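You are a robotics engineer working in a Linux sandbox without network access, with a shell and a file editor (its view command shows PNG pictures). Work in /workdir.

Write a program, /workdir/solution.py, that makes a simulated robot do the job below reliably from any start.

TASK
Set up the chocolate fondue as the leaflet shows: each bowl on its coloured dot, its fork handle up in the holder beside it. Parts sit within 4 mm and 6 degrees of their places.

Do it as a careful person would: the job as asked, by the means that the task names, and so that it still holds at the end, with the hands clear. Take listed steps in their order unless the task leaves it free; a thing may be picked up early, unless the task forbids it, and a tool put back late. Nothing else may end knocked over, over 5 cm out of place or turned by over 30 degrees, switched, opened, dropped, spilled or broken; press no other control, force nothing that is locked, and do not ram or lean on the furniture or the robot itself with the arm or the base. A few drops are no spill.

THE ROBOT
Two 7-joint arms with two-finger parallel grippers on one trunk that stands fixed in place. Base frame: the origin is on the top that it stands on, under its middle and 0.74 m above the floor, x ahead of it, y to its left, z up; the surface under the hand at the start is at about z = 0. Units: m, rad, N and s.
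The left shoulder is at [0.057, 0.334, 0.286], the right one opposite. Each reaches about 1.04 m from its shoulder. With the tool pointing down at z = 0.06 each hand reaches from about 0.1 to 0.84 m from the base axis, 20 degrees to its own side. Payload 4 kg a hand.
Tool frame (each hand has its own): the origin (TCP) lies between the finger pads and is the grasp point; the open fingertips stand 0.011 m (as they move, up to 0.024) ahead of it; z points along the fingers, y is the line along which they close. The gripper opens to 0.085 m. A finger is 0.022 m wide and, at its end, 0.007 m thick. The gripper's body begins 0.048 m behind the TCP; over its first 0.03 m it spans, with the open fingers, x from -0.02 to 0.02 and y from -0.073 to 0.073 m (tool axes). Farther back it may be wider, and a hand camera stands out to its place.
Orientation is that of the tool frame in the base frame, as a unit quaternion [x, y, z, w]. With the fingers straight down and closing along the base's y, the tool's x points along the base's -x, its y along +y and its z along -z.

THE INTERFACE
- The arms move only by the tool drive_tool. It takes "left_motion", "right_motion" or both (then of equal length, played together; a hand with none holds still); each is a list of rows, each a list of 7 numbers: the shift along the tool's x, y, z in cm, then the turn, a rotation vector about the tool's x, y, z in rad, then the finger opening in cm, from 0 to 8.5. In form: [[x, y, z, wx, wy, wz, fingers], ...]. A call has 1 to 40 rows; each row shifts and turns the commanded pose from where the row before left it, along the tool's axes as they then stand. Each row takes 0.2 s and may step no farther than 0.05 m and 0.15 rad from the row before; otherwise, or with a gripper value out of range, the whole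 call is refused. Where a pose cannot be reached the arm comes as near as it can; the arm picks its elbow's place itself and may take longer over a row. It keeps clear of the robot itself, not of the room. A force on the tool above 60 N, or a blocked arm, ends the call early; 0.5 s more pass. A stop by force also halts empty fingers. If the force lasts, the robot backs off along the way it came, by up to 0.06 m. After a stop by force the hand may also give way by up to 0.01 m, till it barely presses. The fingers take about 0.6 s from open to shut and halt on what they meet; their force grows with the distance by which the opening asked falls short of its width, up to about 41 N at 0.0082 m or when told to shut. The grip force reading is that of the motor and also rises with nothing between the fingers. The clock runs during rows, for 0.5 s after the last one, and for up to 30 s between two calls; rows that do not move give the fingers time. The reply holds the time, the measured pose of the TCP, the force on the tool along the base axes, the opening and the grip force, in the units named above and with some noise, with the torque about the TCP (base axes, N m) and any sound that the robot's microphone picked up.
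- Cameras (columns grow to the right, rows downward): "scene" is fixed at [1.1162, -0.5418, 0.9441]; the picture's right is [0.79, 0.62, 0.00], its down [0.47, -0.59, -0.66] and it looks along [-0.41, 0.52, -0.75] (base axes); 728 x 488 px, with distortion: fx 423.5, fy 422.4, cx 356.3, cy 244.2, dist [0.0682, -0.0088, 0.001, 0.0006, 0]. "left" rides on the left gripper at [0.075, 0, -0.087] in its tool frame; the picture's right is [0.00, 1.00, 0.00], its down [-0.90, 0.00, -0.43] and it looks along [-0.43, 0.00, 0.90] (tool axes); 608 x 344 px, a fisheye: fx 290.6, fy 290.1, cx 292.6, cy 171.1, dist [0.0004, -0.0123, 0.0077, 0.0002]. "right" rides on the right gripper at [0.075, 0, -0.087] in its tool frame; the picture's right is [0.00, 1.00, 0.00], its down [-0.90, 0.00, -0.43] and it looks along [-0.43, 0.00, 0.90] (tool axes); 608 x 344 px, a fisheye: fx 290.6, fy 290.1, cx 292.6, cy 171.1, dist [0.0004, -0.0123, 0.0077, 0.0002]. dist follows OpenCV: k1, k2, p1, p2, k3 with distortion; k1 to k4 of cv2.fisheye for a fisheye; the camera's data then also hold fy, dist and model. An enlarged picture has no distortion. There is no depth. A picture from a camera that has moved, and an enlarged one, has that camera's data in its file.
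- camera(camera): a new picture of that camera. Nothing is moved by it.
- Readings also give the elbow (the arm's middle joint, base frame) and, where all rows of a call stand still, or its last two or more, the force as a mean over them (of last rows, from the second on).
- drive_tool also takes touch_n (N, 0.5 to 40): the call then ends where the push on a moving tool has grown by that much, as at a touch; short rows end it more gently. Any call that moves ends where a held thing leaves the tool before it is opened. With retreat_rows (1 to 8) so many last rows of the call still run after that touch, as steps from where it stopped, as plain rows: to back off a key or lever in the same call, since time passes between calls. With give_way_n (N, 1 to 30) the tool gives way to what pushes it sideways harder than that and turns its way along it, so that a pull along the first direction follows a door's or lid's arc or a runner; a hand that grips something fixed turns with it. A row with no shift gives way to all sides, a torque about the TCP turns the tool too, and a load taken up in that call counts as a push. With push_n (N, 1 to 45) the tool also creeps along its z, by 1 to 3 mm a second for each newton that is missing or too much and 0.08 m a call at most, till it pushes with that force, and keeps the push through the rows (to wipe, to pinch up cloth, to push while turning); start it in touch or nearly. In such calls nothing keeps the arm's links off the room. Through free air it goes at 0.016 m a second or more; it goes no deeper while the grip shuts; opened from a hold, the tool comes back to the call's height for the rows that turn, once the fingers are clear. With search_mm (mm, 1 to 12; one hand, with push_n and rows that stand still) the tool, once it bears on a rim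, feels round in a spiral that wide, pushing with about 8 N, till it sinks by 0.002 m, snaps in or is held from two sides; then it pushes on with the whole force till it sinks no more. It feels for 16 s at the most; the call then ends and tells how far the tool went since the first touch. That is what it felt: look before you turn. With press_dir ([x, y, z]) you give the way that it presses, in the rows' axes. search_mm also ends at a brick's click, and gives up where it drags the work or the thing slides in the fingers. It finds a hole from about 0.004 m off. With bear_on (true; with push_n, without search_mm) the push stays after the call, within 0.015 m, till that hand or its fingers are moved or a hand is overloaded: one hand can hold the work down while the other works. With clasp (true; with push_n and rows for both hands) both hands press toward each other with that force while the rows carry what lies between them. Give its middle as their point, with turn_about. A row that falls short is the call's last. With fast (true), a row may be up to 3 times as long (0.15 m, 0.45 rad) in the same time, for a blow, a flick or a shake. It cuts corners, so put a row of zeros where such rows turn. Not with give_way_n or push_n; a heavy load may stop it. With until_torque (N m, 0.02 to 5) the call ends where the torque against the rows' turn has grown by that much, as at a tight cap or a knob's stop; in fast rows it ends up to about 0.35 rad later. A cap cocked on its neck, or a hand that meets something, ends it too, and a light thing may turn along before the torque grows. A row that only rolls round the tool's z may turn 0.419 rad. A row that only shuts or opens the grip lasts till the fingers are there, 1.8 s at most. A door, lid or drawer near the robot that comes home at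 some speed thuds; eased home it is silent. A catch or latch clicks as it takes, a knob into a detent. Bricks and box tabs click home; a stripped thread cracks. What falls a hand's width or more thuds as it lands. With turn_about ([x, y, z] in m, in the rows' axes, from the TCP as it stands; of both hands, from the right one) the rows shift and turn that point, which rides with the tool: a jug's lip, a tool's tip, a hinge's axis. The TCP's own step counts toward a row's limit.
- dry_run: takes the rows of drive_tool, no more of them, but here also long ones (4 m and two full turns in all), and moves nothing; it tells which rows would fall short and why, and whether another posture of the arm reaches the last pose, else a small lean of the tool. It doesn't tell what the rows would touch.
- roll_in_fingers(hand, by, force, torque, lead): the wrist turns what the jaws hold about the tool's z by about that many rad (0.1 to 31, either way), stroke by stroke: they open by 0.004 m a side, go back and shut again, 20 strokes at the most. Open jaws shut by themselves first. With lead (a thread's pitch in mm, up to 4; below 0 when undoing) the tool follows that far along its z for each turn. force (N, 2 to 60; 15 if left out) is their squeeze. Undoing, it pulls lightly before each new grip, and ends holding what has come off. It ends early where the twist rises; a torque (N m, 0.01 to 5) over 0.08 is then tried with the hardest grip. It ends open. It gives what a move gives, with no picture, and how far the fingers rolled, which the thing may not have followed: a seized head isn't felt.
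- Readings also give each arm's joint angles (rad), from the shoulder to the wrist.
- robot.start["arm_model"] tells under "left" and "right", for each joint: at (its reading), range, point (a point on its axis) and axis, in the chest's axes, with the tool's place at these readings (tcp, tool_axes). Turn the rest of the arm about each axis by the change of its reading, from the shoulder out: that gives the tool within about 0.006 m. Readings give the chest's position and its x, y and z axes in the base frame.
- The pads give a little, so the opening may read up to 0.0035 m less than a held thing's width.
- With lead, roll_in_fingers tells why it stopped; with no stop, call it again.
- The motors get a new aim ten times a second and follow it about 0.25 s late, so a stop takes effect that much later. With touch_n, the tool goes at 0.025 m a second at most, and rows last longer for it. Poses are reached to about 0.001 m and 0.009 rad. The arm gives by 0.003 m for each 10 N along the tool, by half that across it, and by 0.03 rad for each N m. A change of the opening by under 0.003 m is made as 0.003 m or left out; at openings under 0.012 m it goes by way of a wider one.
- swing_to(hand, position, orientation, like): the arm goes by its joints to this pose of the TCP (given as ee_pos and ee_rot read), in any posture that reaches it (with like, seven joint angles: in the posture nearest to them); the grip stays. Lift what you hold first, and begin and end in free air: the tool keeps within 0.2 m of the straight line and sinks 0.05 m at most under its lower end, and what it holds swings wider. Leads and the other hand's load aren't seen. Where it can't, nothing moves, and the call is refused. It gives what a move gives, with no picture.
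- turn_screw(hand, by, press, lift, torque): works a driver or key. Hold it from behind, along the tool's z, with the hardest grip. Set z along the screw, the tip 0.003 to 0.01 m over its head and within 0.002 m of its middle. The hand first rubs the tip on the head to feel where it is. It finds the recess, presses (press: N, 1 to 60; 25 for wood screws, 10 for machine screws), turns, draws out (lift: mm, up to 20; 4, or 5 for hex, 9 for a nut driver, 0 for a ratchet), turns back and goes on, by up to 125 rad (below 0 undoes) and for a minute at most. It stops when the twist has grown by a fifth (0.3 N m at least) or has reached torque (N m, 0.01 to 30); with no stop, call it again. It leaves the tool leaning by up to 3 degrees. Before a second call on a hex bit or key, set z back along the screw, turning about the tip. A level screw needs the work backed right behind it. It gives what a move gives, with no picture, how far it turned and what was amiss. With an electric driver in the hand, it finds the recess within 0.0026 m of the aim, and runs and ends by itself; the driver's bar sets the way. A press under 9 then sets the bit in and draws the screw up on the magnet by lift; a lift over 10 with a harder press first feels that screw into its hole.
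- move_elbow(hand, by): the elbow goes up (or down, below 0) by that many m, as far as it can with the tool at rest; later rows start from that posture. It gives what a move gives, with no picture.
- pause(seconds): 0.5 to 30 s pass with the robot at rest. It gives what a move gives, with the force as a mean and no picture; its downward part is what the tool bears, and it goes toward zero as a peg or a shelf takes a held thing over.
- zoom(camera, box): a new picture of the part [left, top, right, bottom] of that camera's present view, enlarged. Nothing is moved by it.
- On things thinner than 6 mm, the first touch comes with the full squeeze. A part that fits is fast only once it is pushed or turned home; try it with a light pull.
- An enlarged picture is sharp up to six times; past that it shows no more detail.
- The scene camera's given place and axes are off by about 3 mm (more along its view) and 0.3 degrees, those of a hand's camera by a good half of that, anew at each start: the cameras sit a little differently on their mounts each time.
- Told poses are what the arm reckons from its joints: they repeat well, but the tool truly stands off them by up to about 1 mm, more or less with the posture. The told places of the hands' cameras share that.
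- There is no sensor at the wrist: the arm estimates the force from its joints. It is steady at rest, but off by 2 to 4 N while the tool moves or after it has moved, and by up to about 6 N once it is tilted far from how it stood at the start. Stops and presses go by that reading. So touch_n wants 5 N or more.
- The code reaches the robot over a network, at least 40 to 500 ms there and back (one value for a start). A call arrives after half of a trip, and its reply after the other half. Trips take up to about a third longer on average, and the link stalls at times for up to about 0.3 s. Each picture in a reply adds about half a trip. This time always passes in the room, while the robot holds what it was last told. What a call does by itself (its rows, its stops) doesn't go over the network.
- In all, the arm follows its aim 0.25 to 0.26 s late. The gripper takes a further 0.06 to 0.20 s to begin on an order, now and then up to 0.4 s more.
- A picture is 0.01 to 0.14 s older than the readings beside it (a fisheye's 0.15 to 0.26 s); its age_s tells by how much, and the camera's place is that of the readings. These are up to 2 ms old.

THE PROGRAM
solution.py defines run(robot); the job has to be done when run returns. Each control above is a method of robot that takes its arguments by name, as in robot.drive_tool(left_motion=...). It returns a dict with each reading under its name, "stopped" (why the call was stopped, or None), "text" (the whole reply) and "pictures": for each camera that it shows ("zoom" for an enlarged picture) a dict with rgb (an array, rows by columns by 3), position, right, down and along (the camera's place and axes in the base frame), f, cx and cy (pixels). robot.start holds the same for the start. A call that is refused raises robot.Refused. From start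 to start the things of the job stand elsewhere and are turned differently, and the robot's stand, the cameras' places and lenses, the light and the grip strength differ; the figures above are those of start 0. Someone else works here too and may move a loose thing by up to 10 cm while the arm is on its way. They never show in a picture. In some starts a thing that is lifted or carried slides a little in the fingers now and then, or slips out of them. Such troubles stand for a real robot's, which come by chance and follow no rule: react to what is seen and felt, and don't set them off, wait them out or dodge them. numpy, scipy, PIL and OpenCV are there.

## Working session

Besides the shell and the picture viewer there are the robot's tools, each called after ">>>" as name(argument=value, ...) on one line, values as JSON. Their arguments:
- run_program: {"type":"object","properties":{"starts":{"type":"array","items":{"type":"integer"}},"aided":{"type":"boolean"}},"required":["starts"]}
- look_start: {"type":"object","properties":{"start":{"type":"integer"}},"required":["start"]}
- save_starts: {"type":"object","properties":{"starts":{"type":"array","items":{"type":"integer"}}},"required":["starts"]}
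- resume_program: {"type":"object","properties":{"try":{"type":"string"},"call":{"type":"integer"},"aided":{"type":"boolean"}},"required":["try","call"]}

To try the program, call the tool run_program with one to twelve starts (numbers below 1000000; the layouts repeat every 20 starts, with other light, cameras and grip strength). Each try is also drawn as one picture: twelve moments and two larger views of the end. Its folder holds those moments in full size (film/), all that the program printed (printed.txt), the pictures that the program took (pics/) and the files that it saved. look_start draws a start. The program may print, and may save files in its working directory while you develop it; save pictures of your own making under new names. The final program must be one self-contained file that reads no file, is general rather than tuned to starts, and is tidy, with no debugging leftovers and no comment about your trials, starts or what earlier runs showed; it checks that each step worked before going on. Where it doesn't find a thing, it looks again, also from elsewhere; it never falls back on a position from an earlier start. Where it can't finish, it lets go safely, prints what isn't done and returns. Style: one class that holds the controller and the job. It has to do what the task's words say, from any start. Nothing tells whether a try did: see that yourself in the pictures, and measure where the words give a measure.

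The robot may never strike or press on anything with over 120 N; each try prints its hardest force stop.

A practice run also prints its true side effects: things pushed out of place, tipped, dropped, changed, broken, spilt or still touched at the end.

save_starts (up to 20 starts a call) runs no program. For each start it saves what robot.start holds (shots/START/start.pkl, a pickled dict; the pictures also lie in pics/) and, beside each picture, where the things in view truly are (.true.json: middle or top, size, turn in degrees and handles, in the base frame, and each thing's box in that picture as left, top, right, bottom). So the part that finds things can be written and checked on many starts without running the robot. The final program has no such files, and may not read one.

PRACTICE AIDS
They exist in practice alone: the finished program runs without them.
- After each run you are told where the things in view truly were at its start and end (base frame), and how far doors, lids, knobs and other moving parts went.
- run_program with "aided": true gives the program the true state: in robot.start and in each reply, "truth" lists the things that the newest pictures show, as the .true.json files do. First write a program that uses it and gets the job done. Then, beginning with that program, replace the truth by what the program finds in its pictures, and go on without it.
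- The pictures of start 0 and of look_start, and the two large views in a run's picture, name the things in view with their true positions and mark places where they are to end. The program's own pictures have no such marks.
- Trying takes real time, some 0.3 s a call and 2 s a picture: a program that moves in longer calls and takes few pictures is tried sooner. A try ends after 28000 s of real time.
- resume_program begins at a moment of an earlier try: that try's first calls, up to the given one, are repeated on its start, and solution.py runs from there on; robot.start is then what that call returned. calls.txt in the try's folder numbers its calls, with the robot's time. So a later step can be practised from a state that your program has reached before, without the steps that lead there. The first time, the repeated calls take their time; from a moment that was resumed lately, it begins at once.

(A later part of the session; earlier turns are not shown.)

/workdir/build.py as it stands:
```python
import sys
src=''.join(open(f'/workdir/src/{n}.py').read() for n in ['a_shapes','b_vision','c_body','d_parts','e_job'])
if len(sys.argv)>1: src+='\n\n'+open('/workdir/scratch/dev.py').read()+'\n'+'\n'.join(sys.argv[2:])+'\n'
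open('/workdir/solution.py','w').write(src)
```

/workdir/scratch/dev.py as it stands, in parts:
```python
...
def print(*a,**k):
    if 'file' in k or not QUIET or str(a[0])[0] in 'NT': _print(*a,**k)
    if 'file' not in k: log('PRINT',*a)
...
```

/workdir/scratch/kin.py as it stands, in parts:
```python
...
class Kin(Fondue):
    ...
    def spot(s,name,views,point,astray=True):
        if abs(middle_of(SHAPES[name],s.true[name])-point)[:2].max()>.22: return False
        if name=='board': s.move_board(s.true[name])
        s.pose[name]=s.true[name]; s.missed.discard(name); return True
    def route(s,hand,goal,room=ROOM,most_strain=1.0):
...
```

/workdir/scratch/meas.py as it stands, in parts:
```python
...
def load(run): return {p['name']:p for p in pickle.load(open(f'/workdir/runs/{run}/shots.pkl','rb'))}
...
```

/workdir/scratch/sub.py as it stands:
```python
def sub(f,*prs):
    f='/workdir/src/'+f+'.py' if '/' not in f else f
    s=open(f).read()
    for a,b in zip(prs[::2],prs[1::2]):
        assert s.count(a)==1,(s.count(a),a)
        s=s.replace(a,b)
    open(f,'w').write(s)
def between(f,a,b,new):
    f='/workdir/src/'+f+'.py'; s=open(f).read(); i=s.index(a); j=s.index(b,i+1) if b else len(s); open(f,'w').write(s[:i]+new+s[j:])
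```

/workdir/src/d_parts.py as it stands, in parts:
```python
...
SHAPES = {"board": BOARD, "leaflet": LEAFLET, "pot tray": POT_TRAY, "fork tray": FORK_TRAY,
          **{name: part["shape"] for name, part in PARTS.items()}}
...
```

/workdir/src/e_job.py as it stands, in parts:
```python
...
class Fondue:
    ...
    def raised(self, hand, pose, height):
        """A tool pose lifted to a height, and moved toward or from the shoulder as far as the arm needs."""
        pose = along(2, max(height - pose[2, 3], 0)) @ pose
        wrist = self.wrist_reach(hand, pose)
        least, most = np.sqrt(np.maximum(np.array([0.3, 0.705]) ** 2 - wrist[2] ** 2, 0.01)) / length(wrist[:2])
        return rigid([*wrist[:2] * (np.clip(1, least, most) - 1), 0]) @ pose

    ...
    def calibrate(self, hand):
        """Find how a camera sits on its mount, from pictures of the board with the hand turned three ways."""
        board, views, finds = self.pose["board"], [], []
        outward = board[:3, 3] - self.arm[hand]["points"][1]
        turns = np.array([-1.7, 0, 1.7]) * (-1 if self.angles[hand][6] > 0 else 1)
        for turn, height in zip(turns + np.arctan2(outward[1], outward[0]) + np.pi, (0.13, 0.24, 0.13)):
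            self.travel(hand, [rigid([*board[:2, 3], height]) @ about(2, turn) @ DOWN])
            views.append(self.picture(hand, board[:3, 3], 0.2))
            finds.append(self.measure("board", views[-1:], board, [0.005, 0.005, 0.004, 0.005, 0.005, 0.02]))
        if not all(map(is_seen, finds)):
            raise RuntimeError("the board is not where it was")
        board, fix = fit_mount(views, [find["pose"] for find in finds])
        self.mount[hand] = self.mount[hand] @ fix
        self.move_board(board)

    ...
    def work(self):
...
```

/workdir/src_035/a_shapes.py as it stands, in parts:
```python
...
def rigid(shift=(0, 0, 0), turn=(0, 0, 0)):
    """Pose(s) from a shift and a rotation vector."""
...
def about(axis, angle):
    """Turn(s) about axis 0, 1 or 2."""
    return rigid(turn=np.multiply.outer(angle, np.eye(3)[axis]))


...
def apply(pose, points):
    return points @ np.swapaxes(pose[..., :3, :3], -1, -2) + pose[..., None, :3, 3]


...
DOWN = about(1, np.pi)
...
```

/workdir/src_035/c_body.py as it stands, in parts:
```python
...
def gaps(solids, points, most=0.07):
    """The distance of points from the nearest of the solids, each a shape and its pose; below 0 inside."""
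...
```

```bash
cd /workdir && grep -h -B3 "spot board True" runs/03[0-4]*/log.txt | grep -E " m[0-9]+ board" | sed -E 's/.* e([0-9.]+) p([-0-9.]+) .*/\1 \2/' | awk '$1>0.55{printf "%.2f ", $1+0.4*$2}' | tr ' ' '\n' | sort | head -12 | tr '\n' ' '; sed -i 's/s.missed.discard(name); return True/s.missed.discard(name); return 1.3/' scratch/kin.py; time OMP_NUM_THREADS=1 python3 scratch/kin.py | cut -c1-260
```

```text
1.07 1.11 1.11 1.12 1.13 1.14 1.14 1.14 1.16 1.16 1.16 1.17 23 board [0.4  0.08] llrrrllllll-128l-128l-105l-120 sw 3 sim 720s cpu 31s top [60, 92, 121, 91, 133, 130, 160, 159, 90, 60, 334, 263, 192, 90] ['The fondue is set up.'] []
28 board [0.4  0.09] llrrrllllll-127l-127l-104l-119 sw 6 sim 751s cpu 31s top [60, 62, 61, 92, 133, 130, 160, 159, 90, 60, 234, 264, 101, 90] ['The fondue is set up.'] []
0 board [ 0.55 -0.01] rrrrrrlllll-94l-79l-79l-94 sw 6 sim 734s cpu 25s top [60, 61, 61, 91, 133, 130, 160, 159, 90, 60, 293, 333, 192, 233] ['The fondue is set up.'] []
1 board [ 0.48 -0.01] rrrrrrlllll-98l-90l-83l-120 sw 6 sim 732s cpu 27s top [60, 62, 62, 92, 133, 130, 160, 160, 90, 60, 294, 334, 192, 197] ['The fondue is set up.'] []
2 board [0.5  0.04] rrrrrrlllll-100l-100l-92l-122 sw 3 sim 685s cpu 26s top [60, 62, 92, 92, 133, 130, 160, 160, 90, 60, 335, 235, 193, 193] ['The fondue is set up.'] []
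4 board [0.5  0.04] rrrrrrlllll-103l-88l-73l-95 sw 6 sim 720s cpu 25s top [60, 62, 92, 62, 133, 130, 160, 160, 90, 60, 336, 333, 192, 90] ['The fondue is set up.'] []
5 board [ 0.47 -0.  ] rrrrrrlllll-102l-94l-79l-124 sw 6 sim 718s cpu 30s top [60, 62, 62, 92, 133, 130, 160, 160, 90, 60, 334, 334, 193, 228] ['The fondue is set up.'] ['strained left green fork None']
6 board [ 0.46 -0.  ] rrrrrrlllll-102l-94l-87l-109 sw 9 sim 744s cpu 31s top [60, 122, 122, 92, 133, 130, 160, 160, 90, 60, 336, 334, 90, 92] ['The fondue is set up.'] ['strained left green fork None']
7 board [0.53 0.04] rrrrrrlllll-96l-96l-88l-110 sw 2 sim 702s cpu 26s top [60, 122, 122, 122, 133, 130, 160, 160, 90, 60, 334, 264, 193, 193] ['The fondue is set up.'] ['tight left None None']
9 board [ 0.58 -0.  ] rrrrrrlllll-88l-88l-88l-103 sw 3 sim 699s cpu 23s top [60, 91, 122, 91, 133, 130, 160, 159, 90, 60, 334, 234, 193, 193] ['The fondue is set up.'] []
10 board [ 0.47 -0.01] rrrrrrlllll-99l-91l-84l-106 sw 6 sim 710s cpu 30s top [60, 122, 122, 92, 133, 130, 160, 160, 90, 60, 338, 334, 90, 348] ['The fondue is set up.'] ['strained left green fork None']
11 board [ 0.57 -0.01] rrrrrrlllll-91l-84l-54l-84 sw 9 sim 759s cpu 23s top [60, 62, 62, 91, 133, 130, 160, 160, 90, 60, 333, 333, 192, 192] ['The fondue is set up.'] []
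12 board [ 0.48 -0.01] rrrrrrlllll-98l-90l-75l-120 sw 6 sim 739s cpu 29s top [60, 62, 62, 92, 133, 130, 160, 160, 90, 60, 334, 334, 193, 227] ['The fondue is set up.'] []
13 board [ 0.58 -0.01] rrrrrrlllll-90l-90l-83l-105 sw 2 sim 698s cpu 25s top [60, 62, 92, 92, 133, 130, 160, 159, 90, 60, 334, 90, 193, 91] ['The fondue is set up.'] []
14 board [0.4  0.03] rrrrrrlllll-105l-98l-120l-112 sw 6 sim 709s cpu 30s top [60, 62, 62, 92, 133, 130, 160, 160, 90, 60, 294, 334, 100, 316] ['The fondue is set up.'] []
15 board [ 0.58 -0.01] rrrrrrlllll-90l-90l-83l-105 sw 4 sim 721s cpu 25s top [60, 122, 122, 92, 133, 130, 160, 159, 90, 60, 334, 234, 193, 193] ['The fondue is set up.'] []
16 board [ 0.48 -0.01] rrrrrrlllll-97l-89l-74l-119 sw 6 sim 721s cpu 29s top [60, 92, 122, 92, 133, 130, 160, 160, 90, 60, 294, 334, 193, 196] ['The fondue is set up.'] ['strained left green fork None']
17 board [0.51 0.04] rrrrrrlllll-99l-91l-69l-121 sw 6 sim 726s cpu 26s top [60, 62, 92, 92, 133, 130, 160, 160, 90, 60, 334, 334, 193, 257] ['The fondue is set up.'] []
18 board [ 0.58 -0.01] rrrrrrlllll-83l-83l-53l-105 sw 6 sim 742s cpu 29s top [60, 92, 122, 92, 132, 130, 160, 159, 90, 60, 334, 333, 192, 92] ['The fondue is set up.'] ['noway left None 6', 'noway left None 6', 'strained left None None']
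19 board [ 0.58 -0.01] rrrrrrlllll-90l-98l-83l-106 sw 3 sim 690s cpu 25s top [60, 122, 122, 62, 132, 130, 60, 60, 159, 160, 334, 91, 233, 91] ['The fondue is set up.'] []
real	4m35.380s
user	8m51.417s
sys	0m10.580s
```

```bash
cd /workdir && grep -l "board is not where it was" runs/*/printed.txt runs/*/log.txt 2>/dev/null | tr '\n' ' '; for d in $(grep -l "getting ready: the board is not where it was" runs/*/log.txt); do echo $d; grep -E "spot board True|calib left" $d | head -3 | cut -c1-150; done; cat > scratch/kin2.py <<'E'
from kin import *
import io,contextlib
def one(a):
    n,seed=a; k=Kin(n,False); rnd=np.random.default_rng(n+100*seed); b=k.true['board']
    pts=np.array([[x,y,.008] for x in np.linspace(-.095,.095,9) for y in np.linspace(-.15,.15,13)])
    for _ in range(500):
        d=rnd.uniform(.05,.1); t=rnd.uniform(0,6.3); B=rigid([d*np.cos(t),d*np.sin(t),0])@b@about(2,rnd.uniform(-.2,.2))
        if gaps([(SHAPES[m],k.true[m]) for m in ('leaflet','pot tray','fork tray')],apply(B,pts)).min()>.004 and B[0,3]<.68: break
    k.true['board']=B; out=io.StringIO(); first=[True]; mr=k.map_room
    def map_room():
        if first[0]: k.true['board']=b
        mr(); k.true['board']=B
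        if first[0]: first[0]=False; raise RuntimeError('moved')
    k.map_room=map_room
    with contextlib.redirect_stdout(out): k.work()
    return f"{n} {np.round(b[:2,3],2)}->{np.round(B[:2,3],2)} {k.hands} sim {k.rows*.2:.0f}s {out.getvalue().strip().splitlines()[1:][-3:]} {k.notes[:3]}"
if __name__=='__main__':
    from multiprocessing import Pool
    for r in Pool().imap(one,[(n,int(sys.argv[1])) for n in [23,28]+[n for n in range(20) if n not in (3,8)]]): print(r[:330],flush=True)
E
cd scratch; time OMP_NUM_THREADS=1 timeout 560 python3 kin2.py 0
```

```text
runs/030_start210/printed.txt runs/031_start307/printed.txt runs/035_start401/printed.txt runs/030_start210/log.txt runs/031_start307/log.txt runs/034_start12/log.txt runs/034_start13/log.txt runs/034_start28/log.txt runs/031_start307/log.txt
  12.8 #6  spot board True 1.5s [527.8, 38.5, -0.5]
  53.0 #21  spot board True 1.6s [478.0, 4.8, -0.8]
  78.3 #31 calib left [0.92, 0.41, -0.75] [0.02, -0.27, -0.13] [478.2, 5.0, -0.1] [-0.05, -0.0, 2.44]
runs/034_start12/log.txt
  14.6 #6  spot board True 1.9s [480.9, -10.4, -4.6]
  60.5 #25  spot board True 1.9s [571.5, 21.1, -2.2]
 110.2 #43 calib left [-1.26, 1.89, -0.18] [-0.05, -0.01, 0.02] [574.6, 23.5, -0.1] [-0.02, -0.02, -1.14]
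runs/034_start13/log.txt
  14.5 #7  spot board True 2.0s [580.5, -10.0, -1.2]
  61.0 #24  spot board True 1.2s [636.8, 0.9, -0.1]
  91.7 #35 calib left [0.03, 0.95, -1.76] [0.11, 0.04, 0.02] [637.5, 0.3, -0.1] [0.03, -0.02, 0.39]
runs/034_start28/log.txt
  15.0 #7  spot board True 1.3s [397.7, 89.5, 0.5]
  52.8 #23  spot board True 1.8s [458.8, 39.6, -0.8]
  79.2 #34 calib left [-1.53, -0.64, -4.29] [0.09, -0.17, -0.05] [460.1, 38.1, -0.2] [-0.02, -0.0, -39.26]
23 [0.4  0.08]->[0.46 0.07] llrrrllllll25l-118l-103l-95 sim 741s ['The fondue is set up.'] []
28 [0.4  0.09]->[0.47 0.03] llrrrllllll-128l37l-113l-98 sim 727s ['The fondue is set up.'] []
0 [ 0.55 -0.01]->[0.64 0.01] rrrrrrlllll-81l-58l-21l-81 sim 773s ['The fondue is set up.'] ['costly left red bowl 7']
1 [ 0.48 -0.01]->[0.4  0.04] rrrrrrlllll-119l-96l-104l-119 sim 747s ['The fondue is set up.'] ['strained left green fork None', 'strained left None None']
2 [0.5  0.04]->[0.56 0.06] rrrrrrlllll-90l-97l-82l-105 sim 699s ['The fondue is set up.'] []
4 [0.5  0.04]->[0.57 0.03] rrrrrrlllll-78l-85l-115l-85 sim 724s ['The fondue is set up.'] []
5 [ 0.47 -0.  ]->[0.53 0.02] rrrrrrlllll-97l-97l-89l-112 sim 698s ['The fondue is set up.'] []
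6 [ 0.46 -0.  ]->[ 0.52 -0.01] rrrrrrlllll-98l-98l-91l-106 sim 722s ['The fondue is set up.'] []
7 [0.53 0.04]->[0.61 0.04] rrrrrrlllll-81l-81l-111l-81 sim 708s ['The fondue is set up.'] []multiprocessing.pool.RemoteTraceback: 
"""
Traceback (most recent call last):
  File "/workdir/scratch/kin2.py", line 16, in one
    return f"{n} {np.round(b[:2,3],2)}->{np.round(B[:2,3],2)} {k.hands} sim {k.rows*.2:.0f}s {out.getvalue().strip().splitlines()[1:][-3:]} {k.notes[:3]}"
                                                               ^^^^^^^
AttributeError: 'Kin' object has no attribute 'hands'
"""

The above exception was the direct cause of the following exception:

Traceback (most recent call last):
  File "/workdir/scratch/kin2.py", line 19, in <module>
    for r in Pool().imap(one,[(n,int(sys.argv[1])) for n in [23,28]+[n for n in range(20) if n not in (3,8)]]): print(r[:330],flush=True)
             ~~~~~~~~~~~^^^^^^^^^^^^^^^^^^^^^^^^^^^^^^^^^^^^^^^^^^^^^^^^^^^^^^^^^^^^^^^^^^^^^^^^^^^^^^^^^^^^^^
AttributeError: 'Kin' object has no attribute 'hands'

real	2m11.832s
user	4m15.477s
sys	0m5.489s
```

```bash
cd /workdir/scratch && sed -i "s/n,seed=a; k=Kin(n,False);/n,seed=a; k=Kin(n,False); k.hands='';/; s/for n in \[23,28\]+\[n for n in range(20) if n not in (3,8)\]\]/for n in (list(map(int,sys.argv[2:])) or [23,28]+[n for n in range(20) if n not in (3,8)])]/" kin2.py && time OMP_NUM_THREADS=1 timeout 570 python3 kin2.py 0 9 10 11 12 13 14 15 16 17 18 19; python3 - <<'E'
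import json
for n in (9,13,0,14):
    T=json.load(open(f'/workdir/shots/{n}/pics/000_scene.true.json'))
    print(n,[k for k in T],[(t['name'],t['centre'],t.get('size')) for t in T['things'] if 'table' in t['name'] or 'tray' in t['name']])
E
```

```text
9 [ 0.58 -0.  ]->[ 0.67 -0.01]  sim 63s ['getting ready: the left arm finds no free way', 'getting ready: the left arm finds no free way', 'Not done: tealight, leg 1, leg 2, leg 3, ring, pot, green bowl, red bowl, yellow bowl, blue bowl, green fork, red fork, yellow fork, blue fork'] ['noway left None 1', 'noway left None 1', 'n
10 [ 0.47 -0.01]->[ 0.56 -0.02] rrrrrrlllll-84l-91l-91l-54 sim 752s ['The fondue is set up.'] []
11 [ 0.57 -0.01]->[0.6  0.03] rrrrrrlllll-73l-81l-103l-43 sim 784s ['The fondue is set up.'] []
12 [ 0.48 -0.01]->[0.45 0.04] rrrrrrlllll-104l-96l-81l-126 sim 726s ['The fondue is set up.'] []
13 [ 0.58 -0.01]->[ 0.66 -0.01]  sim 73s ['getting ready: the left arm finds no free way', 'getting ready: the left arm finds no free way', 'Not done: tealight, leg 1, leg 2, leg 3, ring, pot, green bowl, red bowl, yellow bowl, blue bowl, green fork, red fork, yellow fork, blue fork'] ['noway left None 1', 'noway left None 1', '
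14 [0.4  0.03]->[0.48 0.05] rrrrrrlllll-105l-98l-98l-128 sim 725s ['The fondue is set up.'] []
15 [ 0.58 -0.01]->[ 0.53 -0.03] rrrrrrlllll-98l-98l-91l-121 sim 686s ['The fondue is set up.'] []
16 [ 0.48 -0.01]->[ 0.53 -0.02] rrrrrrlllll-91l-91l-91l-114 sim 723s ['The fondue is set up.'] []
17 [0.51 0.04]->[0.56 0.04] rrrrrrlllll-91l-83l-113l-91 sim 701s ['The fondue is set up.'] []
18 [ 0.58 -0.01]->[ 0.63 -0.02] rrrrrrlllll-81l-74l-66l-74 sim 749s ['The fondue is set up.'] []
19 [ 0.58 -0.01]->[0.56 0.04] rrrrrrlllll-93l-93l-85l-108 sim 726s ['The fondue is set up.'] ['noway left None 6', 'noway left None 6', 'strained left None None']
9 ['time_s', 'things'] []
13 ['time_s', 'things'] []
0 ['time_s', 'things'] []
14 ['time_s', 'things'] [('pot tray', [0.497, -0.277, 0.013], [0.27, 0.225, 0.025])]
real	2m20.774s
user	4m16.397s
sys	0m5.696s
```

View /workdir/shots/9/pics/000_scene.png

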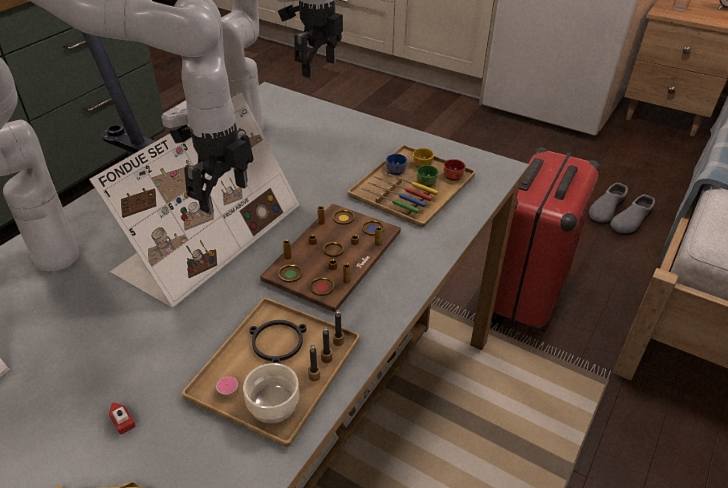

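```bash
cd /workdir/scratch && cat > ed.py <<'E'
from sub import *
sub('e_job','''[rigid([*board[:2, 3], height]) @ about(2, turn) @ DOWN])''','''[self.raised(hand, rigid(board[:3, 3]) @ about(2, turn) @ DOWN, height)])''')
E
python3 ed.py; time OMP_NUM_THREADS=1 timeout 570 python3 kin2.py 0 9 13
```

```text
9 [ 0.58 -0.  ]->[ 0.67 -0.01] rrrrrrll_rlll-54l-69l-69l-47 sim 830s ['red bowl: the left arm finds no free way', 'The fondue is set up.'] ['costly left red bowl 7', 'noway left red bowl 1', 'noway left red bowl 1']
13 [ 0.58 -0.01]->[ 0.66 -0.01] rrrrrrlrlll-51l-73l-103l-43 sim 793s ['The fondue is set up.'] []
real	1m1.291s
user	1m23.876s
sys	0m1.146s
```

```bash
cd /workdir && cat scratch/fuzz.py | head -40; python3 build.py dev "QUIET=LATE=True; ONLY=['tealight','leg']; DROPS[:]=['leg 1','leg 2','leg 3']" && cp -r src src_036 && cd scratch && (for s in 1 2 3; do TIPS=1 OMP_NUM_THREADS=1 nice python3 kin2.py $s; done > kin2.out 2>&1 &) 
```

```text
"""fallen parts: fuzz.py KIND N0 N1 [v]"""
import sys; sys.path.insert(0,'/workdir/scratch')
from kin import *
import io,contextlib
ORDER=list(PARTS)[:10]+['red fork','green fork','blue fork','yellow fork']
def trial(a,v=False):
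    kind,i=a; rnd=np.random.default_rng(i); n=[0,1,2,23,4,5,6,7,28,9,10,11,12,13,14,15,16,17,18][rnd.integers(19)]; k=Kin(n,v); k.hands=''
    side=kind.endswith('-'); name=str(rnd.choice([p for p in ORDER if kind.rstrip('-') in p]))
    k.pose=dict(k.true); k.row=k.pose['board']; k.keep_out=[(TABLE,np.eye(4)),(TABLE_ENDS,k.row)]
    for p in ORDER[:ORDER.index(name)]: k.true[p]=k.pose[p]=k.place_of(p)[0]; k.done.add(p)
    sh=SHAPES[name]; balls=PARTS[name]['balls']; S=[(SHAPES[p],P) for p,P in k.true.items() if p!=name]
    for _ in range(2000):
        c=middle_of(sh,k.true[name])+rnd.uniform()*(k.place_of(name)[0,:3,3]-middle_of(sh,k.true[name]))+rnd.normal(size=3)*.04
        rest=along(2,sh['high'][0])@about(1,np.pi/2)@along(2,-sh['middle']) if side else np.eye(4)
        for z in (0,.005,.018):
            P=rigid([*c[:2],z],[0,0,rnd.uniform(0,6.3)])@rest
            if (gaps(S,apply(P,balls[:,:3]))-balls[:,3]).min()>-.0005: break
        else: continue
        if z==0 or gaps(S,np.array([*c[:2],z-.002]))<0: break
    k.true[name]=P; k.pose[name]=rigid(rnd.normal(size=3)*.03*[1,1,0]+[0,0,.08])@P; k.missed.add(name)
    out=io.StringIO(); t=time.time()
    with contextlib.redirect_stdout(sys.stdout if v else out): ok=k.attempt(name,lambda:k.install(name),5)
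    L=invert(k.row)@P
    return ok,f"{i} L{n} {name} at {np.round(middle_of(sh,L)*1000)} dir {np.degrees(np.arctan2(*L[1::-1,2])):.0f} {ok} {k.hands} cpu {time.time()-t:.0f}s {sorted(set(l.split(': ')[1] for l in out.getvalue().strip().splitlines()))}"
if __name__=='__main__':
    if len(sys.argv)>4: print(trial((sys.argv[1],int(sys.argv[2])),True))
    else:
        from multiprocessing import Pool
        for kind in sys.argv[1].split(','):
            R_=Pool().map(trial,[(kind,i) for i in range(int(sys.argv[2]),int(sys.argv[3]))],1)
            print(kind,sum(r[0] for r in R_),'/',len(R_))
            for ok,r in R_:
                if not ok or r.count('_')>1: print('  ',r,flush=True)
```

>>> run_program(starts=[5,13,12,28,10,7,16,18], aided=true)

```text
start 5: the program ran to its end; ended at 1784 s after 480 calls; force stops 0; side effects: none; picture: runs/036_start5/film.png
truly, at the start (base frame, m): fondue board middle [0.469, -0.003, 0.032], turned 86.0 degrees; black leg middle [0.617, -0.311, 0.049], turned 87.0 degrees; black leg middle [0.62, -0.264, 0.049], turned 87.0 degrees; black leg middle [0.623, -0.217, 0.049], turned 87.0 degrees; pink tealight middle [0.488, -0.383, 0.013], turned -113.0 degrees; pot ring middle [0.497, -0.256, 0.01], turned -114.0 degrees; fondue pot middle [0.579, -0.397, 0.036], turned 87.0 degrees; red dip bowl middle [0.633, 0.434, 0.023], turned 87.0 degrees; red fondue fork middle [0.556, 0.295, 0.023], turned 88.0 degrees; green dip bowl middle [0.587, 0.372, 0.023], turned 87.0 degrees; green fondue fork middle [0.553, 0.235, 0.023], turned 88.0 degrees; yellow dip bowl middle [0.54, 0.438, 0.023], turned 87.0 degrees; yellow fondue fork middle [0.557, 0.325, 0.023], turned 88.0 degrees; blue dip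 bowl middle [0.494, 0.377, 0.023], turned 87.0 degrees; blue fondue fork middle [0.554, 0.265, 0.023], turned 88.0 degrees; pot tray middle [0.538, -0.318, 0.013], turned 87.0 degrees
truly, at the end (base frame, m): fondue board middle [0.469, -0.003, 0.032], turned 86.0 degrees; black leg middle [0.31, 0.016, 0.006], turned -3.0 degrees; black leg middle [0.454, 0.068, 0.024], turned -54.0 degrees; black leg middle [0.434, -0.082, 0.024], turned 55.0 degrees; pink tealight middle [0.469, -0.004, 0.026], turned -102.0 degrees; pot ring middle [0.497, -0.256, 0.01], turned -114.0 degrees; fondue pot middle [0.579, -0.397, 0.036], turned 87.0 degrees; red dip bowl middle [0.633, 0.434, 0.023], turned 87.0 degrees; red fondue fork middle [0.556, 0.295, 0.023], turned 88.0 degrees; green dip bowl middle [0.587, 0.372, 0.023], turned 87.0 degrees; green fondue fork middle [0.553, 0.235, 0.023], turned 88.0 degrees; yellow dip bowl middle [0.54, 0.438, 0.023], turned 87.0 degrees; yellow fondue fork middle [0.557, 0.325, 0.023], turned 88.0 degrees; blue dip bowl middle [0.494, 0.377, 0.023], turned 87.0 degrees; blue fondue fork middle [0.554, 0.265, 0.023], turned 88.0 degrees; toy boat middle [0.4, -0.55, 0.018], turned 160.0 degrees
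Not done: leg 1, leg 2, leg 3, ring, pot, green bowl, red bowl, yellow bowl, blue bowl, green fork, red fork, yellow fork, blue fork

start 13: the program ran to its end; ended at 2608 s after 619 calls; force stops 0; side effects: none; picture: runs/036_start13/film.png
truly, at the start (base frame, m): fondue board middle [0.58, -0.01, 0.032], turned 90.0 degrees; black leg middle [0.72, -0.3, 0.049], turned 90.0 degrees; black leg middle [0.72, -0.253, 0.049], turned 90.0 degrees; black leg middle [0.72, -0.206, 0.049], turned 90.0 degrees; pink tealight middle [0.555, -0.353, 0.013], turned 11.0 degrees; pot ring middle [0.606, -0.259, 0.01], turned 90.0 degrees; fondue pot middle [0.709, -0.393, 0.036], turned -143.0 degrees; red dip bowl middle [0.665, 0.403, 0.023], turned 81.0 degrees; red fondue fork middle [0.573, 0.274, 0.023], turned 81.0 degrees; green dip bowl middle [0.613, 0.347, 0.023], turned 81.0 degrees; green fondue fork middle [0.564, 0.215, 0.023], turned 81.0 degrees; yellow dip bowl middle [0.573, 0.418, 0.023], turned 81.0 degrees; yellow fondue fork middle [0.578, 0.303, 0.023], turned 81.0 degrees; blue dip bowl middle [0.521, 0.361, 0.023], turned 81.0 degrees; blue fondue fork middle [0.568, 0.244, 0.023], turned 81.0 degrees; fondue set leaflet middle [0.304, -0.085, 0.133], turned 91.0 degrees
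truly, at the end (base frame, m): fondue board middle [0.58, -0.009, 0.032], turned 90.0 degrees; black leg middle [0.524, -0.01, 0.062], turned 172.0 degrees; black leg middle [0.608, -0.057, 0.062], turned -75.0 degrees; black leg middle [0.635, -0.112, 0.046], turned -13.0 degrees; pink tealight middle [0.581, -0.009, 0.026], turned 11.0 degrees; pot ring middle [0.606, -0.259, 0.01], turned 90.0 degrees; fondue pot middle [0.709, -0.393, 0.036], turned -143.0 degrees; red dip bowl middle [0.665, 0.403, 0.023], turned 81.0 degrees; red fondue fork middle [0.573, 0.274, 0.023], turned 81.0 degrees; green dip bowl middle [0.613, 0.347, 0.023], turned 81.0 degrees; green fondue fork middle [0.564, 0.215, 0.023], turned 81.0 degrees; yellow dip bowl middle [0.573, 0.418, 0.023], turned 81.0 degrees; yellow fondue fork middle [0.578, 0.303, 0.023], turned 81.0 degrees; blue dip bowl middle [0.521, 0.361, 0.023], turned 81.0 degrees; blue fondue fork middle [0.568, 0.244, 0.023], turned 81.0 degrees; toy boat middle [0.5, -0.55, 0.018], turned 160.0 degrees
Not done: leg 3, ring, pot, green bowl, red bowl, yellow bowl, blue bowl, green fork, red fork, yellow fork, blue fork

start 12: the program ran to its end; ended at 571 s after 192 calls; force stops 0; side effects: none; picture: runs/036_start12/film.png
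truly, at the start (base frame, m): fondue board middle [0.48, -0.01, 0.032], turned 90.0 degrees; black leg middle [0.639, -0.302, 0.049], turned 89.0 degrees; black leg middle [0.64, -0.255, 0.049], turned 89.0 degrees; black leg middle [0.641, -0.208, 0.049], turned 89.0 degrees; pink tealight middle [0.475, -0.356, 0.013], turned -41.0 degrees; pot ring middle [0.526, -0.26, 0.01], turned 89.0 degrees; fondue pot middle [0.604, -0.39, 0.036], turned 89.0 degrees; red dip bowl middle [0.571, 0.428, 0.023], turned 89.0 degrees; red fondue fork middle [0.497, 0.288, 0.023], turned 89.0 degrees; green dip bowl middle [0.526, 0.365, 0.023], turned 89.0 degrees; green fondue fork middle [0.495, 0.228, 0.023], turned 89.0 degrees; yellow dip bowl middle [0.478, 0.43, 0.023], turned 89.0 degrees; yellow fondue fork middle [0.498, 0.318, 0.023], turned 89.0 degrees; blue dip bowl middle [0.433, 0.367, 0.023], turned 89.0 degrees; blue fondue fork middle [0.496, 0.258, 0.023], turned 89.0 degrees; fork tray middle [0.501, 0.338, 0.012], turned 89.0 degrees
truly, at the end (base frame, m): fondue board middle [0.48, -0.01, 0.032], turned 90.0 degrees; black leg middle [0.508, -0.058, 0.062], turned -147.0 degrees; black leg middle [0.425, -0.01, 0.062], turned 69.0 degrees; black leg middle [0.508, 0.038, 0.062], turned 17.0 degrees; pink tealight middle [0.48, -0.01, 0.026], turned -42.0 degrees; pot ring middle [0.526, -0.26, 0.01], turned 89.0 degrees; fondue pot middle [0.604, -0.39, 0.036], turned 89.0 degrees; red dip bowl middle [0.571, 0.428, 0.023], turned 89.0 degrees; red fondue fork middle [0.497, 0.288, 0.023], turned 89.0 degrees; green dip bowl middle [0.526, 0.365, 0.023], turned 89.0 degrees; green fondue fork middle [0.495, 0.228, 0.023], turned 89.0 degrees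; yellow dip bowl middle [0.478, 0.43, 0.023], turned 89.0 degrees; yellow fondue fork middle [0.498, 0.318, 0.023], turned 89.0 degrees; blue dip bowl middle [0.433, 0.367, 0.023], turned 89.0 degrees; blue fondue fork middle [0.496, 0.258, 0.023], turned 89.0 degrees; fork tray middle [0.501, 0.338, 0.012], turned 89.0 degrees
Not done: ring, pot, green bowl, red bowl, yellow bowl, blue bowl, green fork, red fork, yellow fork, blue fork

start 28: the program ran to its end; ended at 4588 s after 971 calls; force stops 0; side effects: fd leg0 on the floor; picture: runs/036_start28/film.png
truly, at the start (base frame, m): fondue board middle [0.398, 0.09, 0.032], turned 46.0 degrees; black leg middle [0.308, -0.242, 0.049], turned 46.0 degrees; black leg middle [0.341, -0.208, 0.049], turned 46.0 degrees; black leg middle [0.374, -0.174, 0.049], turned 46.0 degrees; pink tealight middle [0.158, -0.191, 0.013], turned -154.0 degrees; pot ring middle [0.255, -0.133, 0.01], turned 46.0 degrees; fondue pot middle [0.223, -0.281, 0.036], turned 46.0 degrees; red dip bowl middle [0.803, 0.254, 0.023], turned 41.0 degrees; red fondue fork middle [0.649, 0.213, 0.023], turned 42.0 degrees; green dip bowl middle [0.726, 0.244, 0.023], turned 41.0 degrees; green fondue fork middle [0.604, 0.174, 0.023], turned 42.0 degrees; yellow dip bowl middle [0.741, 0.324, 0.023], turned 41.0 degrees; yellow fondue fork middle [0.672, 0.233, 0.023], turned 42.0 degrees; blue dip bowl middle [0.665, 0.314, 0.023], turned 41.0 degrees; blue fondue fork middle [0.626, 0.194, 0.023], turned 42.0 degrees; fondue set leaflet middle [0.253, 0.276, 0.133], turned 42.0 degrees
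truly, at the end (base frame, m): fondue board middle [0.398, 0.09, 0.032], turned 46.0 degrees; black leg middle [0.715, -0.044, -0.728], turned 178.0 degrees; black leg middle [0.358, 0.129, 0.062], turned -122.0 degrees; black leg middle [0.451, 0.105, 0.062], turned -108.0 degrees; pink tealight middle [0.398, 0.09, 0.026], turned -168.0 degrees; pot ring middle [0.255, -0.133, 0.01], turned 46.0 degrees; fondue pot middle [0.223, -0.281, 0.036], turned 46.0 degrees; red dip bowl middle [0.803, 0.254, 0.023], turned 41.0 degrees; red fondue fork middle [0.649, 0.213, 0.023], turned 42.0 degrees; green dip bowl middle [0.726, 0.244, 0.023], turned 41.0 degrees; green fondue fork middle [0.604, 0.174, 0.023], turned 42.0 degrees; yellow dip bowl middle [0.741, 0.324, 0.023], turned 41.0 degrees; yellow fondue fork middle [0.672, 0.233, 0.023], turned 42.0 degrees; blue dip bowl middle [0.665, 0.314, 0.023], turned 41.0 degrees; blue fondue fork middle [0.626, 0.194, 0.023], turned 42.0 degrees; fondue set leaflet middle [0.253, 0.276, 0.133], turned 42.0 degrees
Not done: leg 2, ring, pot, green bowl, red bowl, yellow bowl, blue bowl, green fork, red fork, yellow fork, blue fork

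start 10: the program ran to its end; ended at 595 s after 216 calls; force stops 0; side effects: none; picture: runs/036_start10/film.png
truly, at the start (base frame, m): fondue board middle [0.471, -0.012, 0.032], turned 89.0 degrees; black leg middle [0.592, -0.305, 0.049], turned 93.0 degrees; black leg middle [0.589, -0.258, 0.049], turned 93.0 degrees; black leg middle [0.587, -0.212, 0.049], turned 93.0 degrees; pink tealight middle [0.434, -0.381, 0.013], turned -170.0 degrees; pot ring middle [0.476, -0.272, 0.01], turned 93.0 degrees; fondue pot middle [0.565, -0.395, 0.036], turned 93.0 degrees; red dip bowl middle [0.567, 0.442, 0.023], turned 107.0 degrees; red fondue fork middle [0.54, 0.286, 0.023], turned 107.0 degrees; green dip bowl middle [0.544, 0.369, 0.023], turned 107.0 degrees; green fondue fork middle [0.557, 0.229, 0.023], turned 107.0 degrees; yellow dip bowl middle [0.478, 0.416, 0.023], turned 107.0 degrees; yellow fondue fork middle [0.531, 0.315, 0.023], turned 107.0 degrees; blue dip bowl middle [0.455, 0.342, 0.023], turned 107.0 degrees; blue fondue fork middle [0.549, 0.257, 0.023], turned 107.0 degrees; pot tray middle [0.515, -0.322, 0.013], turned 93.0 degrees
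truly, at the end (base frame, m): fondue board middle [0.471, -0.012, 0.032], turned 89.0 degrees; black leg middle [0.415, -0.011, 0.062], turned -63.0 degrees; black leg middle [0.499, 0.036, 0.062], turned 167.0 degrees; black leg middle [0.497, -0.06, 0.062], turned 59.0 degrees; pink tealight middle [0.471, -0.011, 0.026], turned -171.0 degrees; pot ring middle [0.476, -0.272, 0.01], turned 93.0 degrees; fondue pot middle [0.565, -0.395, 0.036], turned 93.0 degrees; red dip bowl middle [0.567, 0.442, 0.023], turned 107.0 degrees; red fondue fork middle [0.54, 0.286, 0.023], turned 107.0 degrees; green dip bowl middle [0.544, 0.369, 0.023], turned 107.0 degrees; green fondue fork middle [0.557, 0.229, 0.023], turned 107.0 degrees; yellow dip bowl middle [0.478, 0.416, 0.023], turned 107.0 degrees; yellow fondue fork middle [0.531, 0.315, 0.023], turned 107.0 degrees; blue dip bowl middle [0.455, 0.342, 0.023], turned 107.0 degrees; blue fondue fork middle [0.549, 0.257, 0.023], turned 107.0 degrees; toy boat middle [0.4, -0.55, 0.018], turned 160.0 degrees
Not done: ring, pot, green bowl, red bowl, yellow bowl, blue bowl, green fork, red fork, yellow fork, blue fork

start 7: the program ran to its end; ended at 4708 s after 1024 calls; force stops 0; side effects: fd leg2 on the floor; fd leg1 was dropped, not set down; fd leg2 was dropped, not set down; fd leg0 was dropped, not set down; picture: runs/036_start7/film.png
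truly, at the start (base frame, m): fondue board middle [0.529, 0.039, 0.032], turned 92.0 degrees; black leg middle [0.644, -0.271, 0.049], turned 103.0 degrees; black leg middle [0.634, -0.225, 0.049], turned 103.0 degrees; black leg middle [0.624, -0.18, 0.049], turned 103.0 degrees; pink tealight middle [0.506, -0.359, 0.013], turned -5.0 degrees; pot ring middle [0.525, -0.257, 0.01], turned 103.0 degrees; fondue pot middle [0.631, -0.364, 0.036], turned 103.0 degrees; red dip bowl middle [0.659, 0.464, 0.023], turned 81.0 degrees; red fondue fork middle [0.566, 0.335, 0.023], turned 81.0 degrees; green dip bowl middle [0.606, 0.408, 0.023], turned 81.0 degrees; green fondue fork middle [0.556, 0.276, 0.023], turned 81.0 degrees; yellow dip bowl middle [0.567, 0.479, 0.023], turned 81.0 degrees; yellow fondue fork middle [0.571, 0.364, 0.023], turned 81.0 degrees; blue dip bowl middle [0.514, 0.423, 0.023], turned 81.0 degrees; blue fondue fork middle [0.561, 0.305, 0.023], turned 81.0 degrees; fork tray middle [0.577, 0.384, 0.012], turned 81.0 degrees
truly, at the end (base frame, m): fondue board middle [0.529, 0.038, 0.032], turned 92.0 degrees; black leg middle [0.474, 0.036, 0.062], turned -101.0 degrees; black leg middle [0.558, -0.009, 0.062], turned 64.0 degrees; black leg middle [0.962, 0.135, -0.728], turned 113.0 degrees; pink tealight middle [0.529, 0.039, 0.026], turned 1.0 degrees; pot ring middle [0.525, -0.257, 0.01], turned 103.0 degrees; fondue pot middle [0.631, -0.364, 0.036], turned 103.0 degrees; red dip bowl middle [0.659, 0.464, 0.023], turned 81.0 degrees; red fondue fork middle [0.566, 0.335, 0.023], turned 81.0 degrees; green dip bowl middle [0.606, 0.408, 0.023], turned 81.0 degrees; green fondue fork middle [0.556, 0.276, 0.023], turned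 81.0 degrees; yellow dip bowl middle [0.567, 0.479, 0.023], turned 81.0 degrees; yellow fondue fork middle [0.571, 0.364, 0.023], turned 81.0 degrees; blue dip bowl middle [0.514, 0.423, 0.023], turned 81.0 degrees; blue fondue fork middle [0.561, 0.305, 0.023], turned 81.0 degrees; toy boat middle [0.45, -0.5, 0.018], turned 160.0 degrees
Not done: leg 3, ring, pot, green bowl, red bowl, yellow bowl, blue bowl, green fork, red fork, yellow fork, blue fork

start 16: the program ran to its end; ended at 783 s after 260 calls; force stops 0; side effects: none; picture: runs/036_start16/film.png
truly, at the start (base frame, m): fondue board middle [0.48, -0.014, 0.032], turned 91.0 degrees; black leg middle [0.592, -0.31, 0.049], turned 91.0 degrees; black leg middle [0.591, -0.263, 0.049], turned 91.0 degrees; black leg middle [0.59, -0.216, 0.049], turned 91.0 degrees; pink tealight middle [0.454, -0.4, 0.013], turned 91.0 degrees; pot ring middle [0.477, -0.272, 0.01], turned 91.0 degrees; fondue pot middle [0.561, -0.398, 0.036], turned 91.0 degrees; red dip bowl middle [0.633, 0.43, 0.023], turned 84.0 degrees; red fondue fork middle [0.548, 0.296, 0.023], turned 84.0 degrees; green dip bowl middle [0.583, 0.371, 0.023], turned 84.0 degrees; green fondue fork middle [0.541, 0.237, 0.023], turned 84.0 degrees; yellow dip bowl middle [0.54, 0.44, 0.023], turned 84.0 degrees; yellow fondue fork middle [0.551, 0.326, 0.023], turned 84.0 degrees; blue dip bowl middle [0.491, 0.381, 0.023], turned 84.0 degrees; blue fondue fork middle [0.545, 0.266, 0.023], turned 84.0 degrees; pot tray middle [0.514, -0.323, 0.013], turned 91.0 degrees
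truly, at the end (base frame, m): fondue board middle [0.48, -0.014, 0.032], turned 91.0 degrees; black leg middle [0.424, -0.016, 0.062], turned -160.0 degrees; black leg middle [0.509, -0.062, 0.062], turned -27.0 degrees; black leg middle [0.506, 0.034, 0.062], turned 151.0 degrees; pink tealight middle [0.48, -0.014, 0.026], turned 77.0 degrees; pot ring middle [0.478, -0.272, 0.01], turned 91.0 degrees; fondue pot middle [0.561, -0.398, 0.036], turned 91.0 degrees; red dip bowl middle [0.633, 0.43, 0.023], turned 84.0 degrees; red fondue fork middle [0.548, 0.296, 0.023], turned 84.0 degrees; green dip bowl middle [0.583, 0.371, 0.023], turned 84.0 degrees; green fondue fork middle [0.541, 0.237, 0.023], turned 84.0 degrees; yellow dip bowl middle [0.54, 0.44, 0.023], turned 84.0 degrees; yellow fondue fork middle [0.551, 0.326, 0.023], turned 84.0 degrees; blue dip bowl middle [0.491, 0.381, 0.023], turned 84.0 degrees; blue fondue fork middle [0.545, 0.266, 0.023], turned 84.0 degrees; toy boat middle [0.4, -0.55, 0.018], turned 160.0 degrees
Not done: ring, pot, green bowl, red bowl, yellow bowl, blue bowl, green fork, red fork, yellow fork, blue fork

start 18: the program ran to its end; ended at 581 s after 234 calls; force stops 0; side effects: none; picture: runs/036_start18/film.png
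truly, at the start (base frame, m): fondue board middle [0.58, -0.01, 0.032], turned 90.0 degrees; black leg middle [0.672, -0.322, 0.049], turned 86.0 degrees; black leg middle [0.676, -0.276, 0.049], turned 86.0 degrees; black leg middle [0.679, -0.229, 0.049], turned 86.0 degrees; pink tealight middle [0.52, -0.371, 0.013], turned -178.0 degrees; pot ring middle [0.558, -0.254, 0.01], turned -68.0 degrees; fondue pot middle [0.633, -0.408, 0.036], turned 86.0 degrees; red dip bowl middle [0.675, 0.446, 0.023], turned 101.0 degrees; red fondue fork middle [0.634, 0.293, 0.023], turned 102.0 degrees; green dip bowl middle [0.646, 0.375, 0.023], turned 101.0 degrees; green fondue fork middle [0.646, 0.234, 0.023], turned 102.0 degrees; yellow dip bowl middle [0.584, 0.428, 0.023], turned 101.0 degrees; yellow fondue fork middle [0.628, 0.322, 0.023], turned 102.0 degrees; blue dip bowl middle [0.554, 0.357, 0.023], turned 101.0 degrees; blue fondue fork middle [0.64, 0.264, 0.023], turned 102.0 degrees; fondue set leaflet middle [0.322, 0.083, 0.133], turned 100.0 degrees
truly, at the end (base frame, m): fondue board middle [0.58, -0.01, 0.032], turned 90.0 degrees; black leg middle [0.525, -0.01, 0.062], turned -83.0 degrees; black leg middle [0.608, -0.058, 0.062], turned 47.0 degrees; black leg middle [0.608, 0.038, 0.062], turned -21.0 degrees; pink tealight middle [0.58, -0.01, 0.026], turned -179.0 degrees; pot ring middle [0.558, -0.254, 0.01], turned -68.0 degrees; fondue pot middle [0.633, -0.408, 0.036], turned 86.0 degrees; red dip bowl middle [0.675, 0.446, 0.023], turned 101.0 degrees; red fondue fork middle [0.634, 0.293, 0.023], turned 102.0 degrees; green dip bowl middle [0.646, 0.375, 0.023], turned 101.0 degrees; green fondue fork middle [0.646, 0.234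, 0.023], turned 102.0 degrees; yellow dip bowl middle [0.584, 0.428, 0.023], turned 101.0 degrees; yellow fondue fork middle [0.628, 0.322, 0.023], turned 102.0 degrees; blue dip bowl middle [0.554, 0.357, 0.023], turned 101.0 degrees; blue fondue fork middle [0.64, 0.264, 0.023], turned 102.0 degrees; toy boat middle [0.5, -0.55, 0.018], turned 160.0 degrees
Not done: ring, pot, green bowl, red bowl, yellow bowl, blue bowl, green fork, red fork, yellow fork, blue fork
```

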